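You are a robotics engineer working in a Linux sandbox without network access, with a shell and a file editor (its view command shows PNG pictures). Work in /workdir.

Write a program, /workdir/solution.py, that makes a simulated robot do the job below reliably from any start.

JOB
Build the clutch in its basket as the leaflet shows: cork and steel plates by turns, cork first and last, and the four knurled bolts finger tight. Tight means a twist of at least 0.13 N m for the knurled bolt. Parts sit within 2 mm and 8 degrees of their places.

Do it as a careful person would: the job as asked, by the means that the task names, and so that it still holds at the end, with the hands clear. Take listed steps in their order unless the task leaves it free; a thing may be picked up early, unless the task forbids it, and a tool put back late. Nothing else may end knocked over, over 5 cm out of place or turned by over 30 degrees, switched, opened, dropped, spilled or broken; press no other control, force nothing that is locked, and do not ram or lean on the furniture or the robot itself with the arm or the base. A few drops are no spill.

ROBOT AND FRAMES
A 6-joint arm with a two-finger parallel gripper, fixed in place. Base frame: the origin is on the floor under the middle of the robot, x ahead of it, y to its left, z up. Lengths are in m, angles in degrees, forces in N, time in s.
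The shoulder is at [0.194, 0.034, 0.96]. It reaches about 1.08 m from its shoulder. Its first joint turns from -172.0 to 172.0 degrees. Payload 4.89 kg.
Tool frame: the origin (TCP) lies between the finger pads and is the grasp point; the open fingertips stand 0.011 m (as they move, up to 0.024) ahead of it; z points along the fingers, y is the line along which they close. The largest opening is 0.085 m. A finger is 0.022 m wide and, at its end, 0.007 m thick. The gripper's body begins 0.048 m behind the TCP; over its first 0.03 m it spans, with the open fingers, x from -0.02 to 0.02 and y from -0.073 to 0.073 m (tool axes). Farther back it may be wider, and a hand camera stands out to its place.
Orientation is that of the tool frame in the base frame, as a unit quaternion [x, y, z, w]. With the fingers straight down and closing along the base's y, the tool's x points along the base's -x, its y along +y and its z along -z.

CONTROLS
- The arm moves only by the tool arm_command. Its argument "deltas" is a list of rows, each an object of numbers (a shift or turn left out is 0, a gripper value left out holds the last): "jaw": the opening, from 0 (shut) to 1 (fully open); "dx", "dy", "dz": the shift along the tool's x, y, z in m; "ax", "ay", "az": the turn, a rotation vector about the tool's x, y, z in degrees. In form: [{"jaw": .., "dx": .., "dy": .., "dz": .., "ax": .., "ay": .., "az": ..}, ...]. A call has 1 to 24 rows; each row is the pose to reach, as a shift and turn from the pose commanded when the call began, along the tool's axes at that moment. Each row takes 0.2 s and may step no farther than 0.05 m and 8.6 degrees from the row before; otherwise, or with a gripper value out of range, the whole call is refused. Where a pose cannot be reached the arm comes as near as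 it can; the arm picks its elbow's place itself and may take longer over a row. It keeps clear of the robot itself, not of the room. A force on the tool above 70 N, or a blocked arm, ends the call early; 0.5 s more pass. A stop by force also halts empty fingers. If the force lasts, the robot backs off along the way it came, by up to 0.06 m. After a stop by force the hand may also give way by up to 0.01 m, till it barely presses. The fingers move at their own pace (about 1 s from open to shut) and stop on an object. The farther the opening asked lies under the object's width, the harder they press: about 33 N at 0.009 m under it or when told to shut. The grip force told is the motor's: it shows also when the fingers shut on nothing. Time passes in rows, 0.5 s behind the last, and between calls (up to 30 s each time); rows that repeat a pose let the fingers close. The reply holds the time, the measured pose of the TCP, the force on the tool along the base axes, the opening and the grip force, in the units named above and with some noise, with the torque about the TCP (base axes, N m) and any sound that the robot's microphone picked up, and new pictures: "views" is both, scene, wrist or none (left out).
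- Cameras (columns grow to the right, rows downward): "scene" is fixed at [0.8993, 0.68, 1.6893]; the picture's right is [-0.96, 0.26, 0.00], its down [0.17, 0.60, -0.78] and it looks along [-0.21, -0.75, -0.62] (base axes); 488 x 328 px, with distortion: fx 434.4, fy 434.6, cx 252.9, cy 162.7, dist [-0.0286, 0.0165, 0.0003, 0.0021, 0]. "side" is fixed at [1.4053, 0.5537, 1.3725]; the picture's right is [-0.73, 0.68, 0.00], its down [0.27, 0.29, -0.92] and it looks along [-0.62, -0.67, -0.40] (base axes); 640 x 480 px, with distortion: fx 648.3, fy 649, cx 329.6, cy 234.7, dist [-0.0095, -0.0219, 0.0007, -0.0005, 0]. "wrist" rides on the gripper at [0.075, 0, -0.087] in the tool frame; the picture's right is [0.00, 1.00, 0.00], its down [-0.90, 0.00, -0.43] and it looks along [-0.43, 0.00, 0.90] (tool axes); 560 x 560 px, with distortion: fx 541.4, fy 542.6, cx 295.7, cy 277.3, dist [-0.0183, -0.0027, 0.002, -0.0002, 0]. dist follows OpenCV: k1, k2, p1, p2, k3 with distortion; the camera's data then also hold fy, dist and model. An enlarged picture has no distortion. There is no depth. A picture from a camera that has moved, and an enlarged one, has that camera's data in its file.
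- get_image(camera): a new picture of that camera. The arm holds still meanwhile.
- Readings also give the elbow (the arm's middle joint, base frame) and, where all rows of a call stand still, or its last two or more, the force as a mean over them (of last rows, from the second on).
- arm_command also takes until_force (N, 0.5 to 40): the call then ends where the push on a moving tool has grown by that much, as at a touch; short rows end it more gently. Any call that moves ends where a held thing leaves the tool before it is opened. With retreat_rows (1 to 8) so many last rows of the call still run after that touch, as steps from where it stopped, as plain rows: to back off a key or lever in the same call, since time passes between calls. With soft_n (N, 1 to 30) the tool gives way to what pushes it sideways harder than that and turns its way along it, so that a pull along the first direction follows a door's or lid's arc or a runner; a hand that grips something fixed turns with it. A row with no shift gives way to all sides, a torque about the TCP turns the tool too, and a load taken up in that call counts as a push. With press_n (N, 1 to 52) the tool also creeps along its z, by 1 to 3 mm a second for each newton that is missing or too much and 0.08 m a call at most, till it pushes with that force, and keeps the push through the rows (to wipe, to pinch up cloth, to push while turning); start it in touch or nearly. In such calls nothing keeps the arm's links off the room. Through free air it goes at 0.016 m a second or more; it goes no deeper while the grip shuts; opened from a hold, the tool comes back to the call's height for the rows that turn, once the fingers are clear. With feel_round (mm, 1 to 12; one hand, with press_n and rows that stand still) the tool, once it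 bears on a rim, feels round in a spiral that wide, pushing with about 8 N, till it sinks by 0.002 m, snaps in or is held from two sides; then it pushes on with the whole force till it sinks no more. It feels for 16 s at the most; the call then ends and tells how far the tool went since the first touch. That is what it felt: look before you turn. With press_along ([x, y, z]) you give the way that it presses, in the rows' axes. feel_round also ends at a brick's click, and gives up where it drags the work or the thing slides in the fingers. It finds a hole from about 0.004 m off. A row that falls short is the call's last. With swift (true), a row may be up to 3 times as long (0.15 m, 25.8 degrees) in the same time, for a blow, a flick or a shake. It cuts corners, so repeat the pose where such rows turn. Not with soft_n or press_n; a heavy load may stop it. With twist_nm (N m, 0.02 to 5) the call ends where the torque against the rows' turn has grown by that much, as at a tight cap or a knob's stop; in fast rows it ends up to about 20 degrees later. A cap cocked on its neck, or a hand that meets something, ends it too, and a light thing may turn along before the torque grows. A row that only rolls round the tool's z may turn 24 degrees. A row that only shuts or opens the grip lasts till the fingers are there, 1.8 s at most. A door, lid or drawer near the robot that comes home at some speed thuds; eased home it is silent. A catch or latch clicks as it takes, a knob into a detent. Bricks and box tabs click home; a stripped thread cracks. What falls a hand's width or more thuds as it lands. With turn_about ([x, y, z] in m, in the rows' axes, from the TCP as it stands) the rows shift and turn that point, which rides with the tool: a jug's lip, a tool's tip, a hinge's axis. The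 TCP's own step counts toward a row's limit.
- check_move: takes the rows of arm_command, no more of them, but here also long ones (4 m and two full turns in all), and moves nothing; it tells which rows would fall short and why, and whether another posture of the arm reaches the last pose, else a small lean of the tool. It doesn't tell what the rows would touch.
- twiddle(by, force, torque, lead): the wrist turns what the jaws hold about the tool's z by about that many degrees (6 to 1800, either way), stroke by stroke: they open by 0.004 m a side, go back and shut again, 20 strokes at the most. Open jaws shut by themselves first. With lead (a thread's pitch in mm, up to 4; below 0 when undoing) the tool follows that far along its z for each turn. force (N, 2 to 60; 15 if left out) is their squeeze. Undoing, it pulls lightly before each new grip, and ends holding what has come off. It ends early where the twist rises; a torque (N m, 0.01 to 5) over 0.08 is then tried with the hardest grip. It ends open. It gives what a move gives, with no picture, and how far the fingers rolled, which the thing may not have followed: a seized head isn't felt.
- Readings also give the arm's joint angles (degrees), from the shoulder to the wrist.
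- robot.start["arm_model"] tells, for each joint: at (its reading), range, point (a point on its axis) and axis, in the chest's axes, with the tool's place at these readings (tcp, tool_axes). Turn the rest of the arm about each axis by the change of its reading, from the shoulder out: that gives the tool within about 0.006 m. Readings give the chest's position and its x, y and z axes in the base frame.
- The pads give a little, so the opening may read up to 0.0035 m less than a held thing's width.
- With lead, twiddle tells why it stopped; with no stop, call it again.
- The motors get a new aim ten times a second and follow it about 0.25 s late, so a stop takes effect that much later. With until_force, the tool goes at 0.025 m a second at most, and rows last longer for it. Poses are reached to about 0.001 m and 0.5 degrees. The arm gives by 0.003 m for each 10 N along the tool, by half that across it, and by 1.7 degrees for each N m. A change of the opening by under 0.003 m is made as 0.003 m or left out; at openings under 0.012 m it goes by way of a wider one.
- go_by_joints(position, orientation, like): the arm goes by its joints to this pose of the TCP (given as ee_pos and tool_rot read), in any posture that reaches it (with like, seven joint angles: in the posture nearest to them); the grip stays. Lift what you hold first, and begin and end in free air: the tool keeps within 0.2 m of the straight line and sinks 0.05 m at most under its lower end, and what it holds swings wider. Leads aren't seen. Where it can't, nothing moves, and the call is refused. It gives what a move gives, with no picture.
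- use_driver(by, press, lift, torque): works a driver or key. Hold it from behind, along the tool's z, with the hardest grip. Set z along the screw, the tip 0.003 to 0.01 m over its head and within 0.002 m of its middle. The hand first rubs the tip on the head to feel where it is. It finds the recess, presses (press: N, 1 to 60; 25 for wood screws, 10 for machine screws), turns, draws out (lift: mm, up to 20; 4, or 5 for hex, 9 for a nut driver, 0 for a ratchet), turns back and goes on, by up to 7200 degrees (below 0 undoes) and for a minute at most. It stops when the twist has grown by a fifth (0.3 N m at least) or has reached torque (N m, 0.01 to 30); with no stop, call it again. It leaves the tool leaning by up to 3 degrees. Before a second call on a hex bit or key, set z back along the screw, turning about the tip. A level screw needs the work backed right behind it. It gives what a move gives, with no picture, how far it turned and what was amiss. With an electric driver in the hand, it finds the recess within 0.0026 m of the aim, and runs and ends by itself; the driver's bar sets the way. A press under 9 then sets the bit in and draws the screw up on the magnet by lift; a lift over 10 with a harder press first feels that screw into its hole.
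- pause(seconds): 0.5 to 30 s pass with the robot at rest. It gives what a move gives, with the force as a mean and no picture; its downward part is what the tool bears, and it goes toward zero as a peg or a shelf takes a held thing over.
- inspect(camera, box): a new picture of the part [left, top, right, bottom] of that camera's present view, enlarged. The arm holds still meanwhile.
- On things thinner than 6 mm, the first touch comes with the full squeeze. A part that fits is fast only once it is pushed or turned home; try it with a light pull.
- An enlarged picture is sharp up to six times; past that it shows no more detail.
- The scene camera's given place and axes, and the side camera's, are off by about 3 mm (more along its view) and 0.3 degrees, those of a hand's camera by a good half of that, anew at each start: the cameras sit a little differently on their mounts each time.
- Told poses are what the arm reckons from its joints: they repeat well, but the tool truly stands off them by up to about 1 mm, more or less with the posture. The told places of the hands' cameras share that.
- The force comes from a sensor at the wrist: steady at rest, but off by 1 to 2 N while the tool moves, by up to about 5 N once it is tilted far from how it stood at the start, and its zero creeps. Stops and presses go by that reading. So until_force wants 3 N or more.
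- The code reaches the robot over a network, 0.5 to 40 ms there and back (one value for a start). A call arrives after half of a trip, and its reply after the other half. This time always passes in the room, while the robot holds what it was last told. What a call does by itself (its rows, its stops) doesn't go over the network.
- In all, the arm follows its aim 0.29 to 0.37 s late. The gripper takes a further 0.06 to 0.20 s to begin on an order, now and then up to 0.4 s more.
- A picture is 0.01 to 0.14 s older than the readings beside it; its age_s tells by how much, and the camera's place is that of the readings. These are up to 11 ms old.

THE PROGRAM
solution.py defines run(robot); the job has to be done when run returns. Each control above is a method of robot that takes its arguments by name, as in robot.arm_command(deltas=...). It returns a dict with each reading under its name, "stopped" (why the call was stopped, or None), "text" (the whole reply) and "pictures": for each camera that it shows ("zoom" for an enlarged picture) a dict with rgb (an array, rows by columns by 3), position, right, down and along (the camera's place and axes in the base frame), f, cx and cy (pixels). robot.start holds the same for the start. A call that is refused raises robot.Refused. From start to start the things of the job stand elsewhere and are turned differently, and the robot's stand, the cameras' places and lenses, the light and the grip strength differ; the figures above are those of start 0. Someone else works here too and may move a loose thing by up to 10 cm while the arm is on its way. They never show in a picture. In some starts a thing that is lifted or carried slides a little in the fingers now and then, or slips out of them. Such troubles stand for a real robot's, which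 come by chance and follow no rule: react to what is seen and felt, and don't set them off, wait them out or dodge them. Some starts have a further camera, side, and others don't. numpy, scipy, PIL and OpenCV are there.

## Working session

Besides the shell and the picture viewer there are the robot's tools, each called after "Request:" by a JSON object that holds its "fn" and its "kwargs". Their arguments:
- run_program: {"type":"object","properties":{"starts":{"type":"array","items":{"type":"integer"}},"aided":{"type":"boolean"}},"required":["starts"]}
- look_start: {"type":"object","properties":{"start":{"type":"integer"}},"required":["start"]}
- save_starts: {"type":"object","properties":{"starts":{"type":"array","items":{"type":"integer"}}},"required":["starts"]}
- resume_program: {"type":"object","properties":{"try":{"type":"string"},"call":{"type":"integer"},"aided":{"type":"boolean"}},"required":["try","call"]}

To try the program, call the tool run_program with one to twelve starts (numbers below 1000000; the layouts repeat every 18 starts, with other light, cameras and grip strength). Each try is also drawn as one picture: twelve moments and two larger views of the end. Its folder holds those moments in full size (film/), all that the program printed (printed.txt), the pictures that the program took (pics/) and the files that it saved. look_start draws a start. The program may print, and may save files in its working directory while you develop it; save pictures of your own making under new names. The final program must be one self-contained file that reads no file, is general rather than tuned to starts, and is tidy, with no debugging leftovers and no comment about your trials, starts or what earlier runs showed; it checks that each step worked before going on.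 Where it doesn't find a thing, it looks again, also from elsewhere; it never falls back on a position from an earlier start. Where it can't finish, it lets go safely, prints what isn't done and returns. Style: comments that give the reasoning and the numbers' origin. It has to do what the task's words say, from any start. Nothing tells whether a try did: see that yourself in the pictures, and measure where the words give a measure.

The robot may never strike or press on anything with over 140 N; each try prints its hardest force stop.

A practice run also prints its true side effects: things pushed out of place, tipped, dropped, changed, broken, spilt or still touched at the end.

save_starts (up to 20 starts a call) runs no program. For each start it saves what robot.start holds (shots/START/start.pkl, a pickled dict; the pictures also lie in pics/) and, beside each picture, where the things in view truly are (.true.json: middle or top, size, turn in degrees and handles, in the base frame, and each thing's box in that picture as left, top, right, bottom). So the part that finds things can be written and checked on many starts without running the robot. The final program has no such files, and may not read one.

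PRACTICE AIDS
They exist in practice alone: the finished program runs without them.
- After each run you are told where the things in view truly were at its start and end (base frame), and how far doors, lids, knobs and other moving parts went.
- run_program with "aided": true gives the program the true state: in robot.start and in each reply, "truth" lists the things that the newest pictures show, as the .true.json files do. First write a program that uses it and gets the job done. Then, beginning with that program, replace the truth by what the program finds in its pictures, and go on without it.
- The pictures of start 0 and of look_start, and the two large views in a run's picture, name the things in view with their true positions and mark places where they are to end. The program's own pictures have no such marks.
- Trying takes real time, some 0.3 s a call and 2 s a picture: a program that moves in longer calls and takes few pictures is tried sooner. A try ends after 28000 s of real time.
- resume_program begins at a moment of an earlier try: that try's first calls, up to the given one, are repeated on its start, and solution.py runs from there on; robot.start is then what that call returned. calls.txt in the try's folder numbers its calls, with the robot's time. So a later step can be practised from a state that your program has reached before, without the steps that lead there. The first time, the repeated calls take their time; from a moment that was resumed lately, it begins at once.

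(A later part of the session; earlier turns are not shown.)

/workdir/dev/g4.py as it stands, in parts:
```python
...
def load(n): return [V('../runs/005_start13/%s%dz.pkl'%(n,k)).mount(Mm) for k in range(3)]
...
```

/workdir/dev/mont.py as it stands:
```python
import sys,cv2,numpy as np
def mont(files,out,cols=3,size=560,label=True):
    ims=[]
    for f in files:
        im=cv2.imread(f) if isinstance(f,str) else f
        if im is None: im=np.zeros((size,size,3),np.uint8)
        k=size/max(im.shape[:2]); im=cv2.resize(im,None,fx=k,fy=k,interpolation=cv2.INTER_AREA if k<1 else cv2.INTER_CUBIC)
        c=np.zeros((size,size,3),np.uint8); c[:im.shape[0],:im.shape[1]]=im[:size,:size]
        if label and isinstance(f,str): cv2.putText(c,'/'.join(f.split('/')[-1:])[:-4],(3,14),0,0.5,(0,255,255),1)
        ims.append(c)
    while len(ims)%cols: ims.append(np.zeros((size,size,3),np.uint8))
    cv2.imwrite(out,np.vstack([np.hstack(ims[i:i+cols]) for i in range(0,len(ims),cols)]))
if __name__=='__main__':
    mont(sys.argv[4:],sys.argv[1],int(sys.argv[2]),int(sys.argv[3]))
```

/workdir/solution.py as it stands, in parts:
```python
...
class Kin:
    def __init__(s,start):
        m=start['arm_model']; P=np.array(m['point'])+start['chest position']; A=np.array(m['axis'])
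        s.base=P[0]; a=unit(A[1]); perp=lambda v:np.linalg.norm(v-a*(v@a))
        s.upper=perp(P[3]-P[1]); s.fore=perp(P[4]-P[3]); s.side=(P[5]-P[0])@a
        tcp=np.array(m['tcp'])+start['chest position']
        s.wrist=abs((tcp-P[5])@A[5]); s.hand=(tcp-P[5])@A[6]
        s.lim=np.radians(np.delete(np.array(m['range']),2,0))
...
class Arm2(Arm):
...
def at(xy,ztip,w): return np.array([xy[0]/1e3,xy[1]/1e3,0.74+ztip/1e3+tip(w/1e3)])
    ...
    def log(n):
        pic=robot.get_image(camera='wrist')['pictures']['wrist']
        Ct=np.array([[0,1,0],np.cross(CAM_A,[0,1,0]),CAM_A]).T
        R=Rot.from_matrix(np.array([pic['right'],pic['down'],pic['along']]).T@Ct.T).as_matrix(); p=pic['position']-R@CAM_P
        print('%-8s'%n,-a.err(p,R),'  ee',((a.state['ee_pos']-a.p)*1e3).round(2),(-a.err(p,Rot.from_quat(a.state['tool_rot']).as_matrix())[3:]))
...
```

Request:
{"fn": "run_program", "kwargs": {"starts": [13]}}

```text
start 13: the program ran to its end; ended at 75 s after 82 calls; force stops 0; side effects: none; picture: runs/009_start13/film.png
truly, at the start (base frame, m): thrust washer middle [0.659, -0.415, 0.759], turned -130.0 degrees; clutch hub middle [0.363, -0.348, 0.764], turned 75.0 degrees; pressure plate middle [0.297, -0.682, 0.759], turned -49.0 degrees; cork plate middle [0.589, -0.136, 0.759], turned -135.0 degrees; steel plate middle [0.232, -0.454, 0.759], turned -134.0 degrees; cork plate middle [0.483, -0.242, 0.759], turned -135.0 degrees; steel plate middle [0.128, -0.561, 0.759], turned -134.0 degrees; cork plate middle [0.691, -0.238, 0.759], turned -135.0 degrees; steel plate middle [0.336, -0.554, 0.759], turned -134.0 degrees; cork plate middle [0.585, -0.344, 0.759], turned -135.0 degrees; thrust button middle [0.343, -0.562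, 0.758], turned 63.0 degrees; clutch spring middle [0.45, -0.158, 0.752], turned -178.0 degrees; clutch spring middle [0.736, -0.066, 0.76], turned -150.0 degrees; clutch spring middle [0.643, 0.045, 0.752], turned -41.0 degrees; clutch spring middle [0.698, -0.028, 0.748], turned 34.0 degrees; knurled bolt middle [0.008, -0.721, 0.749], turned -7.0 degrees
truly, at the end (base frame, m): thrust washer middle [0.659, -0.415, 0.759], turned -130.0 degrees; clutch hub middle [0.363, -0.348, 0.764], turned 75.0 degrees; pressure plate middle [0.297, -0.682, 0.759], turned -49.0 degrees; cork plate middle [0.589, -0.136, 0.759], turned -135.0 degrees; steel plate middle [0.232, -0.454, 0.759], turned -134.0 degrees; cork plate middle [0.483, -0.242, 0.759], turned -135.0 degrees; steel plate middle [0.128, -0.561, 0.759], turned -134.0 degrees; cork plate middle [0.691, -0.238, 0.759], turned -135.0 degrees; steel plate middle [0.336, -0.554, 0.759], turned -134.0 degrees; cork plate middle [0.585, -0.344, 0.759], turned -135.0 degrees; thrust button middle [0.343, -0.562, 0.758], turned 63.0 degrees; clutch spring middle [0.45, -0.158, 0.752], turned -178.0 degrees; clutch spring middle [0.736, -0.066, 0.76], turned -150.0 degrees; clutch spring middle [0.643, 0.045, 0.752], turned -41.0 degrees; clutch spring middle [0.698, -0.028, 0.748], turned 34.0 degrees; knurled bolt middle [0.008, -0.721, 0.749], turned -7.0 degrees
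.19] [-0.04 -0.11 -0.23]
ud10     [ 0.09  0.01 -0.47 -0.01 -0.12 -0.16]   ee [-0.22 -0.12 -0.59] [-0.04 -0.11 -0.23]
ud10     [ 0.19 -0.19  0.03 -0.02 -0.11 -0.15]   ee [-0.42 -0.02 -0.09] [-0.04 -0.11 -0.23]
x2       [-0.02 -0.28 -0.09 -0.01 -0.11 -0.15]   ee [-0.62 -0.42  0.01] [-0.04 -0.11 -0.23]
x2       [ 0.07  0.23  0.21 -0.01 -0.1  -0.14]   ee [-0.22 -0.32 -0.09] [-0.04 -0.11 -0.23]
x2       [ 0.07 -0.07  0.    0.   -0.11 -0.16]   ee [-0.32 -0.52  0.01] [-0.04 -0.11 -0.23]
x2       [-0.   -0.08  0.13 -0.01 -0.12 -0.15]   ee [-0.52 -0.22 -0.19] [-0.04 -0.11 -0.23]
uf       [-0.13  0.32  0.31  0.   -0.11 -0.17]   ee [-0.52 -0.12  0.11] [-0.04 -0.11 -0.23]
uf       [ 0.29 -0.16  0.11 -0.01 -0.11 -0.14]   ee [-0.42 -0.52 -0.09] [-0.04 -0.11 -0.23]
uf       [ 0.18 -0.08  0.12 -0.   -0.12 -0.17]   ee [-0.52 -0.42 -0.19] [-0.04 -0.11 -0.23]
rz       [ 0.15  0.04  0.21  0.01 -0.12 -0.03]   ee [-0.52 -0.52 -0.09] [-0.04 -0.11 -0.03]
rz       [-0.04 -0.02  0.23 -0.   -0.12 -0.16]   ee [-0.52 -0.52 -0.09] [-0.04 -0.11 -0.2 ]
rz       [ 0.24 -0.02  0.14  0.   -0.13  0.02]   ee [-0.52 -0.52 -0.09] [-0.04 -0.11  0.04]
big      [ 0.33  0.58 -0.49  0.22 -0.    0.08]   ee [-0.12  0.18 -0.69] [0.26 0.02 0.13]
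d5       [0.16 0.57 0.13 0.19 0.   0.12]   ee [-0.22  0.08  0.11] [0.26 0.02 0.13]
big      [ 0.06  0.1  -0.04 -0.19  0.14 -0.2 ]   ee [-0.02 -0.22 -0.09] [-0.17  0.19 -0.23]
d5       [ 0.25  0.32 -0.16 -0.18  0.15 -0.19]   ee [-0.12 -0.22 -0.09] [-0.17  0.19 -0.23]
big      [ 0.24  0.45 -0.02 -0.26 -0.14 -0.14]   ee [-0.42  0.08 -0.09] [-0.3  -0.12 -0.23]
d5       [ 0.36  0.55 -0.21 -0.26 -0.15 -0.14]   ee [ 0.08  0.08 -0.39] [-0.3  -0.12 -0.12]
jaw 0.062 0.0619 0.0 [-0.4, -0.3, 0.5] None
s0 belief err [-0.43 -0.17 -0.39  0.09  0.1  -0.01] w 0.0619 F 0.0 [-0.4, -0.3, 0.5]
jaw 0.066 0.0657 0.1 [-0.5, -0.3, 0.0] None
s1 belief err [0.  0.  0.2 0.  0.  0. ] w 0.0657 F 0.1 [-0.5, -0.3, 0.0]
jaw 0.07 0.0714 0.0 [-0.6, -0.4, 0.1] None
s2 belief err [0.  0.  0.2 0.  0.  0. ] w 0.0714 F 0.0 [-0.6, -0.4, 0.1]
jaw 0.075 0.076 0.0 [-0.7, -0.4, 0.0] None
s3 belief err [-0.01 -0.01  0.1  -0.01  0.    0.  ] w 0.076 F 0.0 [-0.7, -0.4, 0.0]
jaw 0.08 0.0802 0.0 [-0.5, -0.3, 0.1] None
s4 belief err [ 0.    0.11 -0.81  0.    0.    0.01] w 0.0802 F 0.0 [-0.5, -0.3, 0.1]
jaw 0.085 0.0851 0.0 [-0.4, -0.3, 0.4] None
s5 belief err [-0.    0.01 -0.    0.    0.    0.  ] w 0.0851 F 0.0 [-0.4, -0.3, 0.4]
s6 belief err [ 0.01 -0.31  0.91 -0.01 -0.    0.  ] w 0.0851 F 0.0 [-0.4, -0.4, 0.4]
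```

```bash
cd /workdir; R=$(ls -d runs/* | tail -1); head -32 $R/printed.txt; python3 dev/mont.py pics/m1.png 4 420 $R/s?.png
```

```text
big      [ 0.03 -0.01 -0.2   0.   -0.1  -0.2 ]   ee [-0.32 -0.42 -0.29] [-0.04 -0.11 -0.23]
ud3      [ 0.18 -0.11 -0.37 -0.01 -0.12 -0.18]   ee [-0.32 -0.52 -0.09] [-0.04 -0.11 -0.23]
ud3      [ 0.18 -0.18  0.02 -0.   -0.12 -0.17]   ee [-0.12 -0.12 -0.39] [-0.04 -0.11 -0.23]
ud3      [ 0.18 -0.09 -0.08 -0.01 -0.11 -0.16]   ee [-0.32 -0.32 -0.19] [-0.04 -0.11 -0.23]
ud3      [ 0.09  0.13 -0.28 -0.01 -0.11 -0.14]   ee [-0.32 -0.32 -0.19] [-0.04 -0.11 -0.23]
ud3      [ 0.18  0.    0.12 -0.01 -0.11 -0.16]   ee [-0.42 -0.32 -0.19] [-0.04 -0.11 -0.23]
d1.5     [-0.02  0.11 -0.18 -0.01 -0.11 -0.15]   ee [-0.22 -0.22 -0.39] [-0.04 -0.11 -0.23]
d1.5     [ 0.29  0.33  0.22 -0.01 -0.11 -0.14]   ee [-0.42 -0.22  0.21] [-0.04 -0.11 -0.23]
d1.5     [ 0.19  0.22 -0.38 -0.01 -0.12 -0.15]   ee [-0.32 -0.32 -0.39] [-0.04 -0.11 -0.23]
d1.5     [ 0.17  0.03  0.2  -0.01 -0.1  -0.15]   ee [-0.42 -0.42  0.21] [-0.04 -0.11 -0.23]
d1.5     [ 0.08  0.13 -0.39  0.01 -0.12 -0.16]   ee [-0.42 -0.32 -0.49] [-0.04 -0.11 -0.23]
ud10     [-0.09  0.11  0.24 -0.01 -0.13 -0.15]   ee [-0.32 -0.12  0.01] [-0.04 -0.11 -0.23]
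ud10     [-0.02  0.11  0.03 -0.01 -0.11 -0.15]   ee [-0.52 -0.32 -0.19] [-0.04 -0.11 -0.23]
ud10     [ 0.09  0.01 -0.47 -0.01 -0.12 -0.16]   ee [-0.22 -0.12 -0.59] [-0.04 -0.11 -0.23]
ud10     [ 0.19 -0.19  0.03 -0.02 -0.11 -0.15]   ee [-0.42 -0.02 -0.09] [-0.04 -0.11 -0.23]
x2       [-0.02 -0.28 -0.09 -0.01 -0.11 -0.15]   ee [-0.62 -0.42  0.01] [-0.04 -0.11 -0.23]
x2       [ 0.07  0.23  0.21 -0.01 -0.1  -0.14]   ee [-0.22 -0.32 -0.09] [-0.04 -0.11 -0.23]
x2       [ 0.07 -0.07  0.    0.   -0.11 -0.16]   ee [-0.32 -0.52  0.01] [-0.04 -0.11 -0.23]
x2       [-0.   -0.08  0.13 -0.01 -0.12 -0.15]   ee [-0.52 -0.22 -0.19] [-0.04 -0.11 -0.23]
uf       [-0.13  0.32  0.31  0.   -0.11 -0.17]   ee [-0.52 -0.12  0.11] [-0.04 -0.11 -0.23]
uf       [ 0.29 -0.16  0.11 -0.01 -0.11 -0.14]   ee [-0.42 -0.52 -0.09] [-0.04 -0.11 -0.23]
uf       [ 0.18 -0.08  0.12 -0.   -0.12 -0.17]   ee [-0.52 -0.42 -0.19] [-0.04 -0.11 -0.23]
rz       [ 0.15  0.04  0.21  0.01 -0.12 -0.03]   ee [-0.52 -0.52 -0.09] [-0.04 -0.11 -0.03]
rz       [-0.04 -0.02  0.23 -0.   -0.12 -0.16]   ee [-0.52 -0.52 -0.09] [-0.04 -0.11 -0.2 ]
rz       [ 0.24 -0.02  0.14  0.   -0.13  0.02]   ee [-0.52 -0.52 -0.09] [-0.04 -0.11  0.04]
big      [ 0.33  0.58 -0.49  0.22 -0.    0.08]   ee [-0.12  0.18 -0.69] [0.26 0.02 0.13]
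d5       [0.16 0.57 0.13 0.19 0.   0.12]   ee [-0.22  0.08  0.11] [0.26 0.02 0.13]
big      [ 0.06  0.1  -0.04 -0.19  0.14 -0.2 ]   ee [-0.02 -0.22 -0.09] [-0.17  0.19 -0.23]
d5       [ 0.25  0.32 -0.16 -0.18  0.15 -0.19]   ee [-0.12 -0.22 -0.09] [-0.17  0.19 -0.23]
big      [ 0.24  0.45 -0.02 -0.26 -0.14 -0.14]   ee [-0.42  0.08 -0.09] [-0.3  -0.12 -0.23]
d5       [ 0.36  0.55 -0.21 -0.26 -0.15 -0.14]   ee [ 0.08  0.08 -0.39] [-0.3  -0.12 -0.12]
jaw 0.062 0.0619 0.0 [-0.4, -0.3, 0.5] None
```

View /workdir/pics/m1.png

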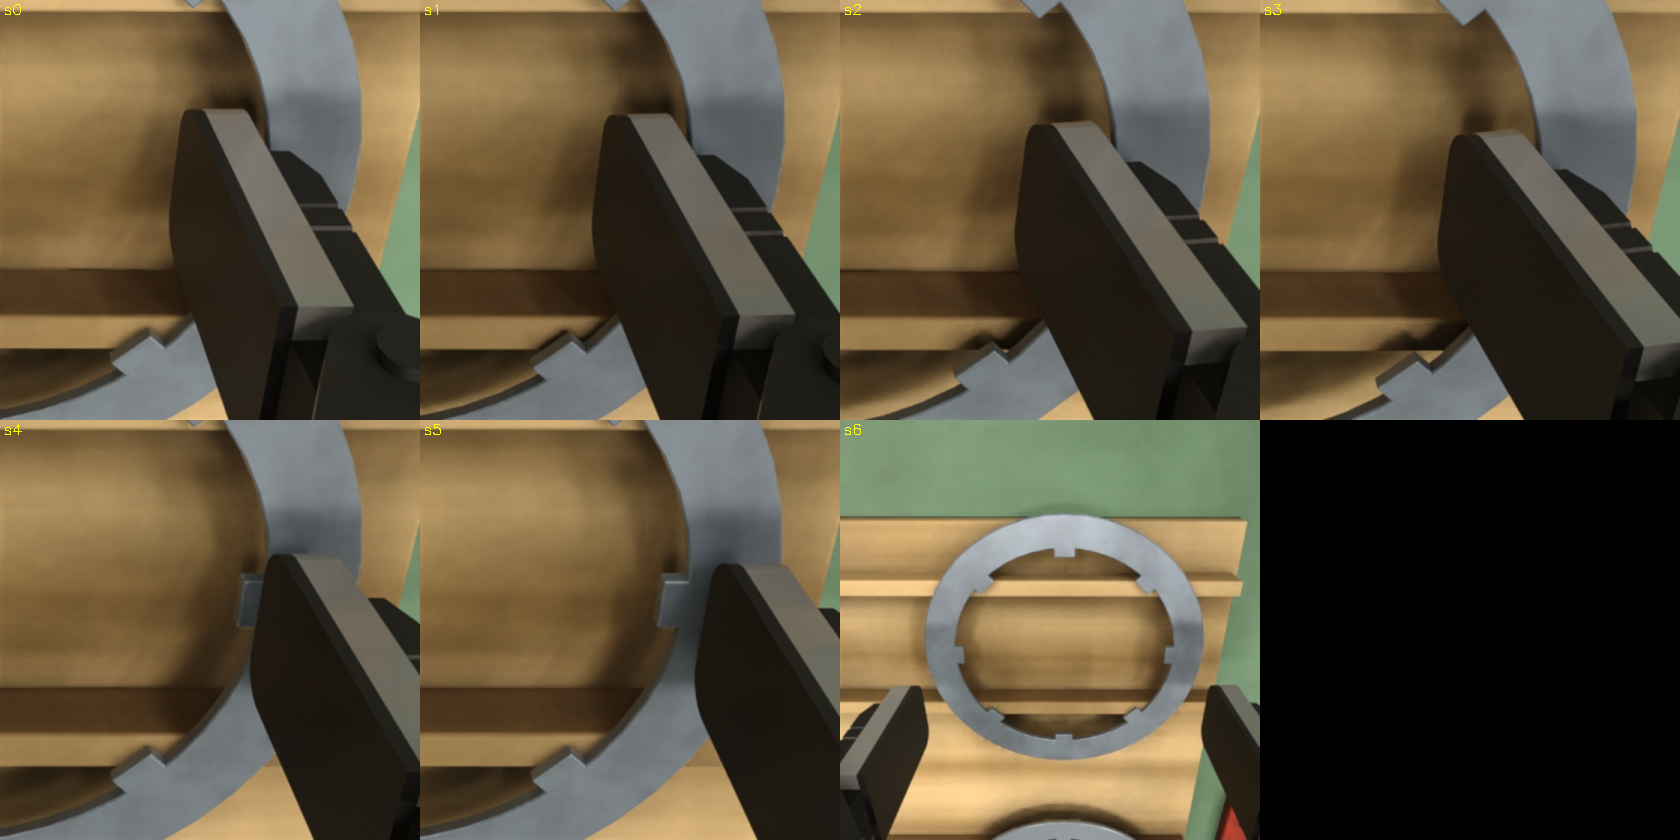

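```bash
mkdir -p /workdir/src; cd /workdir/src; cat > a_geometry.py <<'EOF'
"""Builds the clutch in its basket, in the leaflet's order: thrust washer, hub, cork and steel
plates by turns (cork first and last), pressure plate, thrust button, four springs, four bolts.

Every part is found by fitting a model of its edges to pictures of the hand camera, is measured
once more between the fingers just before it goes in, and is looked at after it was let go.

Lengths are in mm and angles in degrees; only the calls to the robot are in metres.
"""
import itertools

import cv2
import numpy as np
from scipy import ndimage
from scipy.spatial.transform import Rotation

# --------------------------------------------------------------------------------------------
# Poses
# --------------------------------------------------------------------------------------------

X, Y, Z = np.eye(3)


def unit(v):
    return v / np.maximum(np.linalg.norm(v, axis=-1, keepdims=True), 1e-9)


def turn(axis, angle=1.0):
    """The rotation by so many degrees about an axis (or by a rotation vector alone)."""
    return cv2.Rodrigues(np.radians(np.asarray(axis, float) * angle))[0]


def turn_vector(R):
    return Rotation.from_matrix(R).as_rotvec(degrees=True)


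def heading(angle):
    return np.array([np.cos(np.radians(angle)), np.sin(np.radians(angle)), 0.0])


def bearing(v):
    return np.degrees(np.arctan2(v[1], v[0]))


def angle_between(a, b):
    return np.degrees(np.arccos(np.clip(unit(a) @ unit(b), -1, 1)))


def swing(a, b):
    """The shortest rotation that takes direction a to direction b."""
    axis = np.cross(a, b)
    return turn(unit(axis) if np.linalg.norm(axis) > 1e-9 else X, angle_between(a, b))


def wrap(angle, period=360.0):
    return (angle + period / 2) % period - period / 2


def level_distance(a, b):
    return float(np.hypot(a[0] - b[0], a[1] - b[1]))


class Pose:
    """A place p with axes R; calling it takes points from its own frame to the outer one."""

    def __init__(self, p=(0, 0, 0), R=np.eye(3)):
        self.p, self.R = np.array(p, float), R

    def __call__(self, points):
        return np.asarray(points, float) @ self.R.T + self.p

    def __matmul__(self, other):
        return Pose(self(other.p), self.R @ other.R)

    def __add__(self, shift):
        return Pose(self.p + shift, self.R)

    def inverse(self):
        return Pose(-self.p @ self.R, self.R.T)

    def local(self, points):
        return (points - self.p) @ self.R

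    def turned(self, R, about):
        return Pose(about + R @ (self.p - about), R @ self.R)

    @property
    def axis(self):
        return self.R[:, 2]

    @property
    def yaw(self):
        return bearing(self.R[:, 0])


def upright(p, yaw=0.0):
    return Pose(p, turn(Z, yaw))


# --------------------------------------------------------------------------------------------
# Shapes
# --------------------------------------------------------------------------------------------
# A body is a grid of points (corners of a cross-section by stations along a sweep) that closes
# on itself in both directions.

def revolved(section, at=(0, 0), stations=72):
    """The body that a cross-section of (radius, height) corners sweeps round an upright axis."""
    r, z = np.array(section, float).T[:, :, None]
    a = np.linspace(0, 2 * np.pi, stations, endpoint=False)
    return np.stack([at[0] + r * np.cos(a), at[1] + r * np.sin(a), z + 0 * a], -1)


def tube(inner, outer, foot, top, at=(0, 0), stations=72):
    return revolved([(inner, foot), (outer, foot), (outer, top), (inner, top)], at, stations)


def capped(grid):
    """Closes an open sweep by drawing each end together in its middle."""
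    ends = [np.broadcast_to(grid[:, [i]].mean(0), grid[:, :1].shape) for i in (0, -1)]
    return np.concatenate([ends[0], grid, ends[1]], 1)


def block(x0, x1, y0, y1, foot, top):
    corners = [(x0, foot), (x1, foot), (x1, top), (x0, top)]
    return capped(np.array([[(x, y, z) for y in (y0, y1)] for x, z in corners], float))


def between_slots(section):
    """An eighth of a wall with slots every 45 degrees; corners are (radius, height, half slot)."""
    r, z, half = np.array(section, float).T[:, :, None]
    edge = np.arcsin(half / r)
    a = edge + np.linspace(0, 1, 9) * (np.pi / 4 - 2 * edge)
    return capped(np.stack([r * np.cos(a), r * np.sin(a), z + 0 * a], -1))


def all_round(body, count):
    return [body @ turn(Z, 360 * i / count).T for i in range(count)]


def patch_points(grid, spacing):
    """Points all over the faces of a body."""
    corners = [grid, np.roll(grid, -1, 0), np.roll(grid, -1, 1), np.roll(grid, (-1, -1), (0, 1))]
    points = []
    for a, b, c, d in zip(*corners):
        u = np.linspace(0, 1, int(np.linalg.norm(b - a, axis=1).max() / spacing) + 2)
        v = np.linspace(0, 1, int(np.linalg.norm([c - a, d - b], axis=2).max() / spacing) + 2)
        u, v = u[:, None, None, None], v[:, None, None]
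        points.append(((1 - v) * (a + u * (b - a)) + v * (c + u * (d - c))).reshape(-1, 3))
    return np.concatenate(points)


def edge_samples(grid, spacing):
    """Rows of (point, direction, normal of one face, normal of the other) along a body's edges."""
    across, along = np.roll(grid, -1, 0), np.roll(grid, -1, 1)
    area = np.cross(np.roll(across, -1, 1) - grid, along - across)
    normal = unit(area) * np.sign((area * grid).sum())
    rows = []
    for end, axis in ((along, 0), (across, 1)):
        a, b, n, m = (v.reshape(-1, 3) for v in (grid, end, normal, np.roll(normal, 1, axis)))
        length = np.linalg.norm(b - a, axis=1)
        real = (length > 0.1) & (abs(n).sum(1) > 0.5) & (abs(m).sum(1) > 0.5)
        for i in np.flatnonzero(real & ((n * m).sum(1) < 0.99999)):
            count = max(1, round(length[i] / spacing))
            for t in (np.arange(count) + 0.5) / count:
                rows.append([a[i] + t * (b[i] - a[i]), (b[i] - a[i]) / length[i], n[i], m[i]])
    return np.array(rows)


class Shape:
    """A rigid thing's edges (to find it in pictures) and volume (what it hides and blocks).

    `plain` bodies add volume but no edges; `holes` are bores right through. `period` is the
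    turn about its axis after which it looks the same, 0 for a round thing.
    """

    def __init__(self, bodies, period=0, plain=(), holes=()):
        self.period = period
        corners = np.concatenate([b.reshape(-1, 3) for b in [*bodies, *plain]])
        self.radius = np.hypot(corners[:, 0], corners[:, 1]).max()
        self.height = corners[:, 2].max()
        self.middle = Z * self.height / 2

        # None of the shapes has a gap along its axis, so two height maps hold the volume.
        self.cell = float(np.clip(self.radius / 130, 0.2, 1.0))
        self.size = 2 * int(self.radius / self.cell) + 5
        self.foot = np.full(self.size ** 2, np.inf)
        self.top = -self.foot
        for body in [*bodies, *plain]:
            points = patch_points(body, 0.65 * self.cell)
            np.minimum.at(self.foot, self.cell_of(points), points[:, 2])
            np.maximum.at(self.top, self.cell_of(points), points[:, 2])
        for hole in holes:
            self.top[self.cell_of(patch_points(hole, 0.65 * self.cell))] = -np.inf

        spacing = float(np.clip(self.radius / 25, 0.8, 3.0))
        edges = [edge_samples(body, spacing) for body in bodies]
        edges += [edge_samples(hole, spacing) * [[1], [1], [-1], [-1]] for hole in holes]
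        point, _, n, m = (edges := np.concatenate(edges)).transpose(1, 0, 2)
        # Where bodies join, an edge of one lies in the face of the other and doesn't show.
        out = 2 * self.cell
        buried = self.holds(point + out * (n - 0.4 * m)) | self.holds(point + out * (m - 0.4 * n))
        bore = np.arange(len(edges)) >= len(edges) - sum(len(edge_samples(h, spacing)) for h in holes)
        edges[bore, 2:, 2] *= -1
        self.edges = edges[~buried | bore]

        skin = np.concatenate([patch_points(b, 2.0) for b in [*bodies, *plain]])
        self.skin = skin[np.unique(np.round(skin / 2.5), axis=0, return_index=True)[1]]

    def cell_of(self, points):
        ij = np.rint(points[..., :2] / self.cell).astype(int) + self.size // 2
        ij = np.clip(ij, 0, self.size - 1)
        return ij[..., 0] * self.size + ij[..., 1]

    def holds(self, points):
        cell, z = self.cell_of(points), points[..., 2]
        return (z > self.foot[cell]) & (z < self.top[cell])


# The parts' dimensions, measured in close pictures taken from several sides.
POST_CIRCLE = 25.5
POSTS = [POST_CIRCLE * heading(45 + 90 * i) for i in range(4)]
BASE_SIDE = 138.0
BASKET_FLOOR, BASKET_RIM = 34.0, 67.5
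BOARD_TOP, RAIL_TOP, SOCKET_TOP = 8.0, 18.0, 27.0

BASKET = Shape(
    [block(-69, 69, -69, 69, 0, 7.5), tube(0, 57.7, 22, BASKET_FLOOR),
     block(-6.9, 6.9, -6.9, 6.9, BASKET_FLOOR, 53),
     revolved([(0, 53), (6.5, 53), (4.5, 57), (0, 57)], stations=36),
     *all_round(between_slots([(53.5, BASKET_FLOOR, 6.6), (57.7, BASKET_FLOOR, 6.6),
                               (57.7, 64.5, 6.6), (57.7, BASKET_RIM, 8.6),
                               (55.4, BASKET_RIM, 8.6), (53.5, 64.5, 6.6)]), 8)],
    period=90, plain=[tube(0, 66, 7.5, 22)])
WASHER = Shape([tube(9.8, 18, 0, 2)])
HUB = Shape(
    [tube(32.7, 52.4, 0, 4), tube(32.7, 37, 4, 25),
     revolved([(10.3, 4), (13.9, 4), (13.9, 16), (10.3, 16)], stations=48),
     *all_round(between_slots([(37, 4, 4.3), (40.7, 4, 4.3), (40.7, 22, 4.3), (38.7, 25, 6.3),
                               (37, 25, 6.3)]), 8),
     *[tube(3, 4.9, 4, 48, at, 24) for at in POSTS]],
    period=90, plain=[tube(10.3, 32.7, 0, 4)])
CORK = Shape([tube(41.4, 52.5, 0, 3), *all_round(block(52, 58.4, -5.75, 5.75, 0, 3), 8)], 45)
STEEL = Shape([tube(41.4, 52.5, 0, 2), *all_round(block(38, 42, -3.4, 3.4, 0, 2), 8)], 45)
PRESSURE_PLATE = Shape([tube(0, 52.4, 0, 4), tube(5.3, 11.5, 4, 16, stations=48)], 90,
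                       holes=[tube(0, 5.8, 0, 4, at, 32) for at in POSTS])
BUTTON = Shape([tube(0, 4.5, 0, 10, stations=36), tube(0, 8.5, 10, 20, stations=48)])
SPRING = Shape([tube(5.5, 8, 0, 24, stations=48)])
BOLT = Shape([tube(0, 3, 0, 17, stations=24), tube(0, 9, 17, 27, stations=48)])
EOF
cat > b_arm.py <<'EOF'


# --------------------------------------------------------------------------------------------
# The arm
# --------------------------------------------------------------------------------------------

OPEN = 85.0
# The hand camera in the tool frame (axes: right, down, along), as the task gives it.
CAMERA_AXIS = unit(np.array([-0.4302, 0.0, 0.9027]))
CAMERA = Pose([74.8, 0, -86.7], np.array([Y, np.cross(CAMERA_AXIS, Y), CAMERA_AXIS]).T)
STRAIGHT_DOWN = 25.5  # the tool's lean at which the camera looks straight down


def fingertip(opening):
    """How far the tips stand ahead of the TCP: the fingers swing on links 57 mm long, which
    gives the task's 11 mm when open and 24 mm when nearly shut."""
    return np.sqrt(57.06 ** 2 - (opening / 2 - 5) ** 2) - 32


def tool_axes(side, lean=0.0):
    """Fingers down with the camera toward the bearing `side`; a lean raises the camera."""
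    x = heading(side)
    return np.array([x, np.cross(-Z, x), -Z]).T @ turn(Y, lean)


class Kinematics:
    """Joint angles in closed form, for the posture that the arm starts in (elbow up)."""

    def __init__(self, start):
        model = start["arm_model"]
        chest = np.array(start["chest position"])
        point, axis = 1000 * (np.array(model["point"]) + chest), np.array(model["axis"])
        tcp = 1000 * (np.array(model["tcp"]) + chest)
        self.base = point[0]
        self.upper_arm = np.linalg.norm(np.cross(point[3] - point[1], axis[1]))
        self.forearm = np.linalg.norm(np.cross(point[4] - point[3], axis[1]))
        self.offset = (point[5] - point[0]) @ axis[1]
        self.wrist = abs((tcp - point[5]) @ axis[5])
        self.hand = (tcp - point[5]) @ axis[6]
        self.low, self.high = np.delete(np.array(model["range"]), 2, 0).T  # one is a dummy

    def joints(self, tool):
        """The six angles for a tool pose, or None where it is out of reach."""
        x, z = tool.R[:, 0], tool.axis
        w = tool.p - self.hand * z - self.base
        reach = np.hypot(w[0], w[1])
        if reach < 2 * self.offset:
            return None
        pan = bearing(w) - np.degrees(np.arcsin(self.offset / reach))
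        out, side = heading(pan), heading(pan + 90)
        link = unit(np.cross(z, side))
        far, high = (w - self.wrist * link) @ np.array([out, Z]).T
        bend = (far ** 2 + high ** 2 - self.upper_arm ** 2 - self.forearm ** 2) \
            / (2 * self.upper_arm * self.forearm)
        if abs(bend) > 1:
            return None
        elbow = np.degrees(np.arccos(bend))
        lift = bearing([high, far]) - bearing(self.upper_arm * X + self.forearm * heading(elbow))
        pitch = bearing([link @ out, -link[2]])
        roll = bearing([-x @ link, -x @ np.cross(z, link)])
        return np.array([pan, lift, elbow, lift + elbow - pitch, angle_between(z, side), roll])

    def axes(self, joints):
        pan, lift, elbow, wrist, yaw, roll = joints
        side = heading(pan + 90)
        link = turn(side, lift + elbow - wrist) @ heading(pan)
        z = turn(link, -yaw) @ side
        x = turn(z, roll) @ -link
        return np.array([x, np.cross(z, x), z]).T

    def allows(self, tool):
        """Whether a pose is reached with room to spare: clear of the joints' ends, and of the
        stretched elbow and folded wrist, where small moves need large turns."""
        q = self.joints(tool)
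        return (q is not None and (q > self.low + 4).all() and (q < self.high - 4).all()
                and q[2] > 14 and 18 < q[4] < 162)

    def housings(self, tool):
        """The middles of the wrist's three motor housings."""
        side = heading(self.joints(tool)[0] + 90)
        last = tool.p - self.hand * tool.axis
        middle = last - self.wrist * unit(np.cross(tool.axis, side))
        return np.array([last, middle, middle - self.offset * side])

    def path(self, start, end, step=45.0):
        """Rows from one pose to another. The TCP goes straight; the tool turns as it would
        with evenly turning joints, so that it never meets the end of the last joint."""
        q0, q1 = self.joints(start), self.joints(end)
        if q0 is None or q1 is None or np.linalg.norm(turn_vector(start.R.T @ end.R)) < 8 \
                and abs(q1[5] - q0[5]) < 180:
            whole = turn_vector(start.R.T @ end.R)
            sweep, axes = np.linalg.norm(whole), lambda t: start.R @ turn(whole, t)
        else:
            def axes(t):
                return self.axes(q0 + t * (q1 - q0))
            sweep = 10 * max(np.linalg.norm(turn_vector(axes(t).T @ axes(t + 0.1)))
                             for t in np.arange(10) / 10)
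        count = max(1, int(np.ceil(max(np.linalg.norm(end.p - start.p) / step, sweep / 8))))
        return [Pose(start.p + t * (end.p - start.p), axes(t))
                for t in np.arange(1, count + 1) / count]


class Arm:
    """Moves the tool and takes pictures.

    Rows count from the commanded pose, which the readings don't give, so it is carried along
    in `aim`. `pose` is where the tool is known to be: it differs from the aim by up to a
    millimetre and half a degree, an error that stays as it is during short shifts.
    """

    def __init__(self, robot):
        self.robot = robot
        self.kinematics = Kinematics(robot.start)
        self.mount = Pose()  # the camera's true place relative to its told one
        self.lens = robot.start["pictures"]["wrist"]
        self.adopt(robot.start)

    def adopt(self, reply):
        """Takes the pose from the readings, after a call that chose its own way."""
        self.reply = reply
        self.aim = self.pose = self.read_pose()

    def read_pose(self):
        return Pose(1000 * np.array(self.reply["ee_pos"]),
                    Rotation.from_quat(self.reply["tool_rot"]).as_matrix())

    @property
    def opening(self):
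        return 1000 * self.reply["gripper_width"]

    def send(self, poses, opening=None, **options):
        """One call with these poses as rows; tells whether it ran to its end."""
        rows = []
        for pose in poses:
            step = self.aim.inverse() @ pose
            row = dict(zip(("dx", "dy", "dz", "ax", "ay", "az"),
                           map(float, [*step.p / 1000, *turn_vector(step.R)])))
            if opening is not None:
                row["jaw"] = float(np.clip(opening / OPEN, 0, 1))
            rows.append(row)
        self.reply = self.robot.arm_command(deltas=rows, **options)
        before, end = self.aim, poses[-1]
        if "press_n" in options or level_distance(self.read_pose().p, end.p) > 3 \
                and "until_force" not in options:
            self.adopt(self.reply)
            return False
        if self.reply["stopped"]:
            # The aim is left on the rows' line, as far along as the tool got.
            way = unit(end.p - before.p)
            end = before + way * ((self.read_pose().p - self.pose.p) @ way)
            if "until_force" not in options:
                self.adopt(self.reply)
                return False
        self.aim, self.pose = end, self.pose @ before.inverse() @ end
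        return not self.reply["stopped"]

    def follow(self, poses, opening=None, **options):
        """Runs through any number of rows; 20 rows of 8 degrees stay under half a turn."""
        return all(self.send(poses[i:i + 20], opening, **options) for i in range(0, len(poses), 20))

    def move(self, target, opening=None, step=45.0):
        """To a pose in free air, with two more rows there for the arm to settle."""
        done = self.follow(self.kinematics.path(self.aim, target, step) + [target] * 2, opening)
        self.pose = self.aim
        return done

    def shift(self, by, opening=None, step=20.0):
        target = self.aim + by
        return self.follow(self.kinematics.path(self.aim, target, step) + [target], opening)

    def feel(self, by, force=4.0):
        """Shifts slowly until something pushes back; tells whether something did."""
        return not self.follow(self.kinematics.path(self.aim, self.aim + by, 2.0), until_force=force)

    def grip(self, opening):
        self.send([self.aim] * 3, opening)

    def look(self, at=None, radius=None):
        """A picture of the hand camera, enlarged on a ball round `at` if that is given."""
        if at is None:
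            picture = self.robot.get_image(camera="wrist")["pictures"]["wrist"]
        else:
            x, y, depth = (self.pose @ CAMERA @ self.mount).local(at)
            lens, size = self.lens, self.lens["rgb"].shape[0]
            half = np.clip(lens["f"] * radius / depth, size / 12, size / 2)  # six times at most
            u, v = np.clip([lens["cx"] + lens["f"] * x / depth, lens["cy"] + lens["f"] * y / depth],
                           half, size - half)
            box = [int(c) for c in (u - half, v - half, u + half, v + half)]
            picture = self.robot.inspect(camera="wrist", box=box)["pictures"]["zoom"]
        view = View(picture, self.mount, self.opening)
        # The camera's told place is the finest reading of the tool's pose. The aim is drawn
        # toward it only slowly, which evens out the error of each single move.
        self.pose = view.tool
        error = turn_vector(self.pose.R @ self.aim.R.T)
        self.aim = Pose(self.aim.p + 0.5 * (self.pose.p - self.aim.p), turn(error, 0.1) @ self.aim.R)
        return view


def view_pose(target, distance, side, lean):
    """The tool pose from which the camera has a point in the middle of its picture."""
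    R = tool_axes(side, lean)
    return Pose(target - R @ CAMERA(Z * distance), R)


def finger_boxes(opening):
    """The two fingers as boxes (low corner, high corner) in the tool frame: pad, the link
    behind it, and the knuckle."""
    y, tip = opening / 2, fingertip(opening)
    one = np.array([[(-11, y, tip - 37.5), (11, y + 7, tip)],
                    [(-7.5, y + 7, tip - 37.5), (7.5, y + 13, tip - 3)],
                    [(-14, y + 1, tip - 70), (14, y + 27, tip - 33)]])
    return np.concatenate([one, np.sort(one * [1, -1, 1], axis=1)])
EOF
cat > c_vision.py <<'EOF'


# --------------------------------------------------------------------------------------------
# Pictures, and fitting shapes to them
# --------------------------------------------------------------------------------------------

class View:
    """A picture without distortion, with its camera. Only hand pictures have an opening."""

    def __init__(self, picture, mount=Pose(), opening=None):
        self.f, self.centre = picture["f"], np.array([picture["cx"], picture["cy"]])
        self.rgb = picture["rgb"].astype(np.float32)
        if "dist" in picture:
            K = np.array([[self.f, 0, self.centre[0]], [0, self.f, self.centre[1]], [0, 0, 1]])
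            given = K * [[1, 1, 1], [1, picture["fy"] / self.f, 1], [1, 1, 1]]
            maps = cv2.initUndistortRectifyMap(given, np.array(picture["dist"]), None, K,
                                               self.rgb.shape[1::-1], cv2.CV_32FC1)
            self.rgb = cv2.remap(self.rgb, *maps, cv2.INTER_CUBIC, borderMode=cv2.BORDER_REPLICATE)
        axes = np.array([picture["right"], picture["down"], picture["along"]]).T
        self.told = Pose(1000 * np.array(picture["position"]), Rotation.from_matrix(axes).as_matrix())
        self.camera = self.told @ mount
        self.tool = self.told @ CAMERA.inverse()
        self.opening = opening
        self.slopes = {}

    def project(self, points):
        c = self.camera.local(points)
        return self.centre + self.f * c[..., :2] / c[..., 2:]

    def on_plane(self, pixel, z):
        ray = self.camera.R @ np.append((pixel - self.centre) / self.f, 1)
        return self.camera.p + ray * (z - self.camera.p[2]) / ray[2]

    def scale(self, point):
        """Pixels to the millimetre at a point."""
        return self.f / self.camera.local(point)[2]

    def frames(self, pixels, margin=3):
        return ((pixels > margin) & (pixels < np.array(self.rgb.shape[1::-1]) - margin)).all(-1)

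    def behind_fingers(self, points, margin=0.5):
        hidden = np.zeros(points.shape[:-1], bool)
        if self.opening is not None:
            eye = self.tool.local(self.camera.p)
            ray = self.tool.local(points) - eye + 1e-6
            for low, high in finger_boxes(self.opening):
                a, b = (low - margin - eye) / ray, (high + margin - eye) / ray
                enter = np.minimum(a, b).max(-1)
                hidden |= (enter < np.maximum(a, b).min(-1)) & (enter < 1)
        return hidden

    def slope(self, blur):
        """The picture's gradient (rows, columns, 3 colours along x then 3 along y) at a blur."""
        blur = 0.8 * 1.5 ** max(0, round(np.log(blur / 0.8) / np.log(1.5)))
        if blur not in self.slopes:
            smooth = cv2.GaussianBlur(self.rgb, (0, 0), blur)
            # Scaled so that a step edge gives about its height in grey levels at any blur.
            gain = np.hypot(blur, 1.0) * 2.5 / 8
            self.slopes[blur] = [gain * cv2.Sobel(smooth, cv2.CV_32F, *d) for d in ((1, 0), (0, 1))]
        return self.slopes[blur]


def sample(image, pixels):
    pixels = pixels.astype(np.float32)
    return cv2.remap(image, pixels[..., 0], pixels[..., 1], cv2.INTER_LINEAR,
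                     borderMode=cv2.BORDER_REPLICATE)


def visible_edges(view, shape, pose, others=(), creases=True):
    """The shape's edge samples that the camera sees, and which of them are outlines.
    `others` are (shape, pose) of things that may stand in the way."""
    point, _, n, m = shape.edges.transpose(1, 0, 2)
    sight = unit(pose.local(view.camera.p) - point)
    front_n, front_m = (n * sight).sum(1) > 0, (m * sight).sum(1) > 0
    outline = front_n != front_m
    keep = outline | (creases & front_n & front_m & ((n * m).sum(1) < 0.85))
    edges, outline, sight = shape.edges[keep], outline[keep], sight[keep]

    world = pose(edges[:, 0])
    keep = view.frames(view.project(world)) & ~view.behind_fingers(world)
    start = edges[:, 0] + 1.5 * shape.cell * unit(edges[:, 2] + edges[:, 3])
    rays = start[:, None] + np.geomspace(1, 90, 48)[:, None] * sight[:, None]
    keep &= ~shape.holds(rays).any(1)
    for other, where in others:
        if level_distance(where.p, pose.p) < other.radius + shape.radius + 40:
            keep &= ~other.holds((where.inverse() @ pose)(rays[:, 4:])).any(1)
    return edges[keep], outline[keep]


def picture_normals(view, pose, edges):
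    """The pixels of edge samples, and the directions across the edges there."""
    pixel = view.project(pose(edges[:, 0]))
    along = unit(view.project(pose(edges[:, 0] + 0.1 * edges[:, 1])) - pixel)
    return pixel, along[:, ::-1] * [1, -1]


def find_edges(view, pixel, normal, reach):
    """Looks across each model edge, `reach` pixels either way, for a picture edge that runs
    the same way. Gives its offset, and a weight from 0 (none) to 1 (clear)."""
    steps = np.linspace(-1, 1, 17) * max(reach, 2.5)
    line = pixel[:, None] + steps[:, None] * normal[:, None]
    gx, gy = (sample(g, line) for g in view.slope(reach / 5))
    nx, ny = normal.T[:, :, None, None]
    across = np.linalg.norm(gx * nx + gy * ny, axis=2)
    aslant = np.linalg.norm(gy * nx - gx * ny, axis=2)
    left, mid, right = across[:, :-2], across[:, 1:-1], across[:, 2:]
    # Contrast counts only up to a point, so a near edge wins over a stronger one farther off.
    clear = np.clip(mid - 1.5 * aslant[:, 1:-1], 0, None)
    clear = clear ** 2 / (clear ** 2 + 15 ** 2) * (mid >= left) * (mid >= right)
    best = np.argmax(clear * mid ** 0.25 * np.exp(-(steps[1:-1] / steps[-1]) ** 2), axis=1)
    left, mid, right, clear = (v[np.arange(len(best)), best] for v in (left, mid, right, clear))
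    between = np.clip(0.5 * (left - right) / np.minimum(left - 2 * mid + right, -1e-6), -1, 1)
    return steps[best + 1] + between * (steps[1] - steps[0]), clear


def edge_terms(view, shape, pose, reach, others):
    """Per edge sample: the point, how a shift of it changes its misfit, the misfit (mm across
    the line of sight) and the weight."""
    edges, outline = visible_edges(view, shape, pose, others, creases=reach < 2)
    if not len(edges):
        return np.zeros((0, 3)), np.zeros((0, 3)), np.zeros(0), np.zeros(0)
    pixel, normal = picture_normals(view, pose, edges)
    scale = view.scale(pose(shape.middle))
    offset, clear = find_edges(view, pixel, normal, reach * scale)
    points = pose(edges[:, 0])
    slope = np.stack([((view.project(points + 0.01 * e) - pixel) * normal).sum(1)
                      for e in (X, Y, Z)], 1) / (0.01 * scale)
    misfit = offset / scale
    weight = clear * np.where(outline, 1, 0.5) / (1 + (misfit / max(0.4 * reach, 0.4 / scale)) ** 2)
    return points, slope, misfit, weight


EDGE_NOISE = 0.6  # mm; neighbouring samples err alike, so each counts for less than its scatter


def refine(views, shape, pose, play, others=(), reaches=(3, 2, 1.2, 0.7, 0.5)):
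    """Moves a pose till the shape's edges lie on those of the pictures. `play` tells how far
    it may be off: level, in height, in tilt and in yaw."""
    level, height, tilt, yaw = play
    stiffness = np.diag(1 / np.array([level, level, height, tilt, tilt, yaw]) ** 2)
    moved = np.zeros(6)
    for reach in np.repeat(reaches, 2):
        middle = pose(shape.middle)
        terms = [edge_terms(view, shape, pose, reach, others) for view in views]
        points, slope, misfit, weight = map(np.concatenate, zip(*terms))
        J = np.hstack([slope, np.radians(np.cross(points - middle, slope))])
        Jw = J.T * weight / EDGE_NOISE ** 2
        step = np.linalg.solve(Jw @ J + stiffness, Jw @ misfit - stiffness @ moved)
        if not shape.period:
            step[3:] -= pose.axis * (step[3:] @ pose.axis)
        moved += step
        pose = pose.turned(turn(step[3:]), middle) + step[:3]
    return pose


def support(views, shape, pose, others=(), within=0.5):
    """The share of the shape's visible outline that has a picture edge on it."""
    found = [np.zeros(5)]  # so that a few samples alone prove nothing
    for view in views:
        edges, _ = visible_edges(view, shape, pose, others, creases=False)
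        if len(edges):
            near = max(within * view.scale(pose(shape.middle)), 1.0)
            offset, clear = find_edges(view, *picture_normals(view, pose, edges), 1.5 * near)
            found.append(clear * (abs(offset) < near))
    return float(np.concatenate(found).mean())


def calibrate(views, pose):
    """Fits the camera's place on its mount together with the basket's pose, from views of the
    basket with the tool turned and leaning in different ways."""
    # The task gives the mount's error as about 1.5 mm and 0.15 degrees.
    stiffness = np.diag(1 / np.array([20, 20, 20, 0.05, 0.05, 3, 2, 2, 2, 0.2, 0.2, 0.2]) ** 2)
    moved, mount = np.zeros(12), Pose()
    for reach in np.repeat((4, 3, 2, 1.2, 0.7, 0.5), 2):
        H, g = stiffness.copy(), -stiffness @ moved
        for view in views:
            points, slope, misfit, weight = edge_terms(view, BASKET, pose, reach, ())
            eye = view.camera
            J = np.hstack([slope, np.radians(np.cross(points - pose.p, slope)), -slope @ eye.R,
                           -np.radians(np.cross(points - eye.p, slope)) @ eye.R])
            Jw = J.T * weight / EDGE_NOISE ** 2
            H, g = H + Jw @ J, g + Jw @ misfit
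        step = np.linalg.solve(H, g)
        moved += step
        pose = pose.turned(turn(step[3:6]), pose.p) + step[:3]
        mount = mount @ Pose(step[6:9], turn(step[9:]))
        for view in views:
            view.camera = view.told @ mount
    return upright(pose.p, pose.yaw), mount
EOF
cat > /workdir/dev/survey_run.py <<'EOF'


def red_share(rgb):
    r, g, b = np.moveaxis(cv2.GaussianBlur(rgb, (0, 0), 0.8) + 5, -1, 0)
    return ((r > 1.7 * g) & (g - b < 0.3 * (r - g))).astype(np.uint8)


def run(robot):
    import pickle, time
    arm = Arm(robot)
    scene = View(robot.start["pictures"]["scene"])
    red = red_share(scene.rgb).astype(np.float32)
    dens = cv2.GaussianBlur(red, (0, 0), 12)
    v, u = np.unravel_index(np.argmax(dens), dens.shape)
    guess = scene.on_plane(np.array([u, v]), 747)
    side = bearing(arm.kinematics.base - guess)
    arm.move(view_pose(guess, 400, side, STRAIGHT_DOWN))
    view = arm.look(); first = view
    mask = cv2.morphologyEx(red_share(view.rgb), cv2.MORPH_OPEN, np.ones((3, 3)))
    pts = np.array([view.on_plane(p, 747.5) for p in np.argwhere(mask)[::5, ::-1]])
    pts = pts[np.linalg.norm(pts - guess, axis=1) < 170]
    (x, y), (w, h), yaw = cv2.minAreaRect(pts[:, :2].astype(np.float32))
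    print('guess', guess, x, y, w, h, yaw)
    basket = upright([x, y, 740], yaw + 90 * round(wrap(side - yaw) / 90))
    basket = refine([view], BASKET, basket, (5, 10, 0.1, 3)); print(basket.p, basket.yaw, support([view], BASKET, basket))
    views = []
    for s, lean in [(0, 25), (-100, 25), (-100, 0), (0, -15), (0, 0), (100, 0), (100, 25)]:
        arm.move(view_pose(basket([0, 0, 40]), 210, basket.yaw + s, lean)); views.append(arm.look(basket([0, 0, 40]), 95))
    t = time.time(); basket, arm.mount = calibrate(views, basket)
    print('cal', basket.p, basket.yaw, arm.mount.p, turn_vector(arm.mount.R), [round(support([v], BASKET, basket), 2) for v in views], time.time() - t)
    out = []
    arm.move(view_pose(basket([60, 0, 0]), 460, basket.yaw, STRAIGHT_DOWN))
    for x, y in [(110, 170), (110, 500), (-130, 500), (-130, 170), (-130, -170), (-130, -500), (110, -500), (110, -170)]:
        for lean in (25, 15, 5, -5, -15):
            tool = view_pose(basket([x, y, 0]), 460 / np.cos(np.radians(25 - lean)), bearing(arm.kinematics.base - basket([x, y, 0])), lean)
            if arm.kinematics.allows(tool): break
        print(x, y, lean, arm.move(tool)); out.append(arm.look())
    for v in [first] + views + out: v.slopes = {}; v.rgb = np.clip(v.rgb, 0, 255).round().astype(np.uint8)
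    dump = lambda v: dict(rgb=v.rgb, f=v.f, c=v.centre, p=v.told.p, R=v.told.R, opening=v.opening)
    pickle.dump(dict(first=dump(first), cal=[dump(v) for v in views], survey=[dump(v) for v in out], basket=(basket.p, basket.R), mount=(arm.mount.p, arm.mount.R)), open('survey.pkl', 'wb'))
EOF
cd /workdir; cat src/a_geometry.py src/b_arm.py src/c_vision.py dev/survey_run.py > solution.py; python3 - <<'EOF'
import time; t=time.time()
from solution import *
print(time.time()-t)
for n in 'BASKET WASHER HUB CORK STEEL PRESSURE_PLATE BUTTON SPRING BOLT'.split():
    s=globals()[n]; print(n,len(s.edges),len(s.skin),s.cell)
import pickle
d=pickle.load(open('shots/13/start.pkl','rb')); k=Kinematics(d)
T=Pose([427.5, -425.2, 1036],Rotation.from_quat([0.666, -0.412, 0.568, 0.253]).as_matrix()); q=k.joints(T); print(q,abs(k.axes(q)-T.R).max())
import glob
vs=[View(pickle.load(open(f,'rb'))['pic'],Pose(),85) for f in sorted(glob.glob('runs/006_start13/cal??.pkl'))]
t=time.time()
for sel in (range(18),[0,3,4,2,1,13,12],[9,6,7,11,10,16,15]):
    v=[vs[i] for i in sel]
    for a in v: a.camera=a.told
    b,m=calibrate(v,upright([456.3,-453.8,740],45)); print(b.p,b.yaw,m.p,turn_vector(m.R),support(v,BASKET,b),time.time()-t)
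EOF
```

```text
1.146780252456665
BASKET 2856 16229 0.7506210446441812
WASHER 720 312 0.2
HUB 7640 7084 0.4030769230769231
CORK 792 1512 0.4514029740380697
STEEL 752 1392 0.4038461538461539
PRESSURE_PLATE 1600 3287 0.4030769230769231
BUTTON 1140 237 0.2
SPRING 3072 396 0.2
BOLT 1200 244 0.2
[ -68.45795606   19.32886368  140.26654643  236.17640415   77.62910913
 -175.19363544] 5.221517662690189e-16
[ 456.80441578 -455.11364438  739.78472503] 45.01259150537809 [-0.97267364  1.76129107  1.2356425 ] [0.20158799 0.06273298 0.12091884] 0.6261448231662178 2.0683016777038574
[ 456.94821725 -455.13531591  739.86280216] 45.16246349445943 [-1.14510009  1.28104864  1.17869516] [ 0.06219773  0.12314649 -0.02346865] 0.6431481155522695 2.4035747051239014
[ 456.86661204 -455.18947766  739.40853272] 45.140569711188554 [-1.00217181  1.77097254  1.44940344] [ 0.20879636  0.08808079 -0.01183226] 0.6302601366984594 2.768571615219116
```

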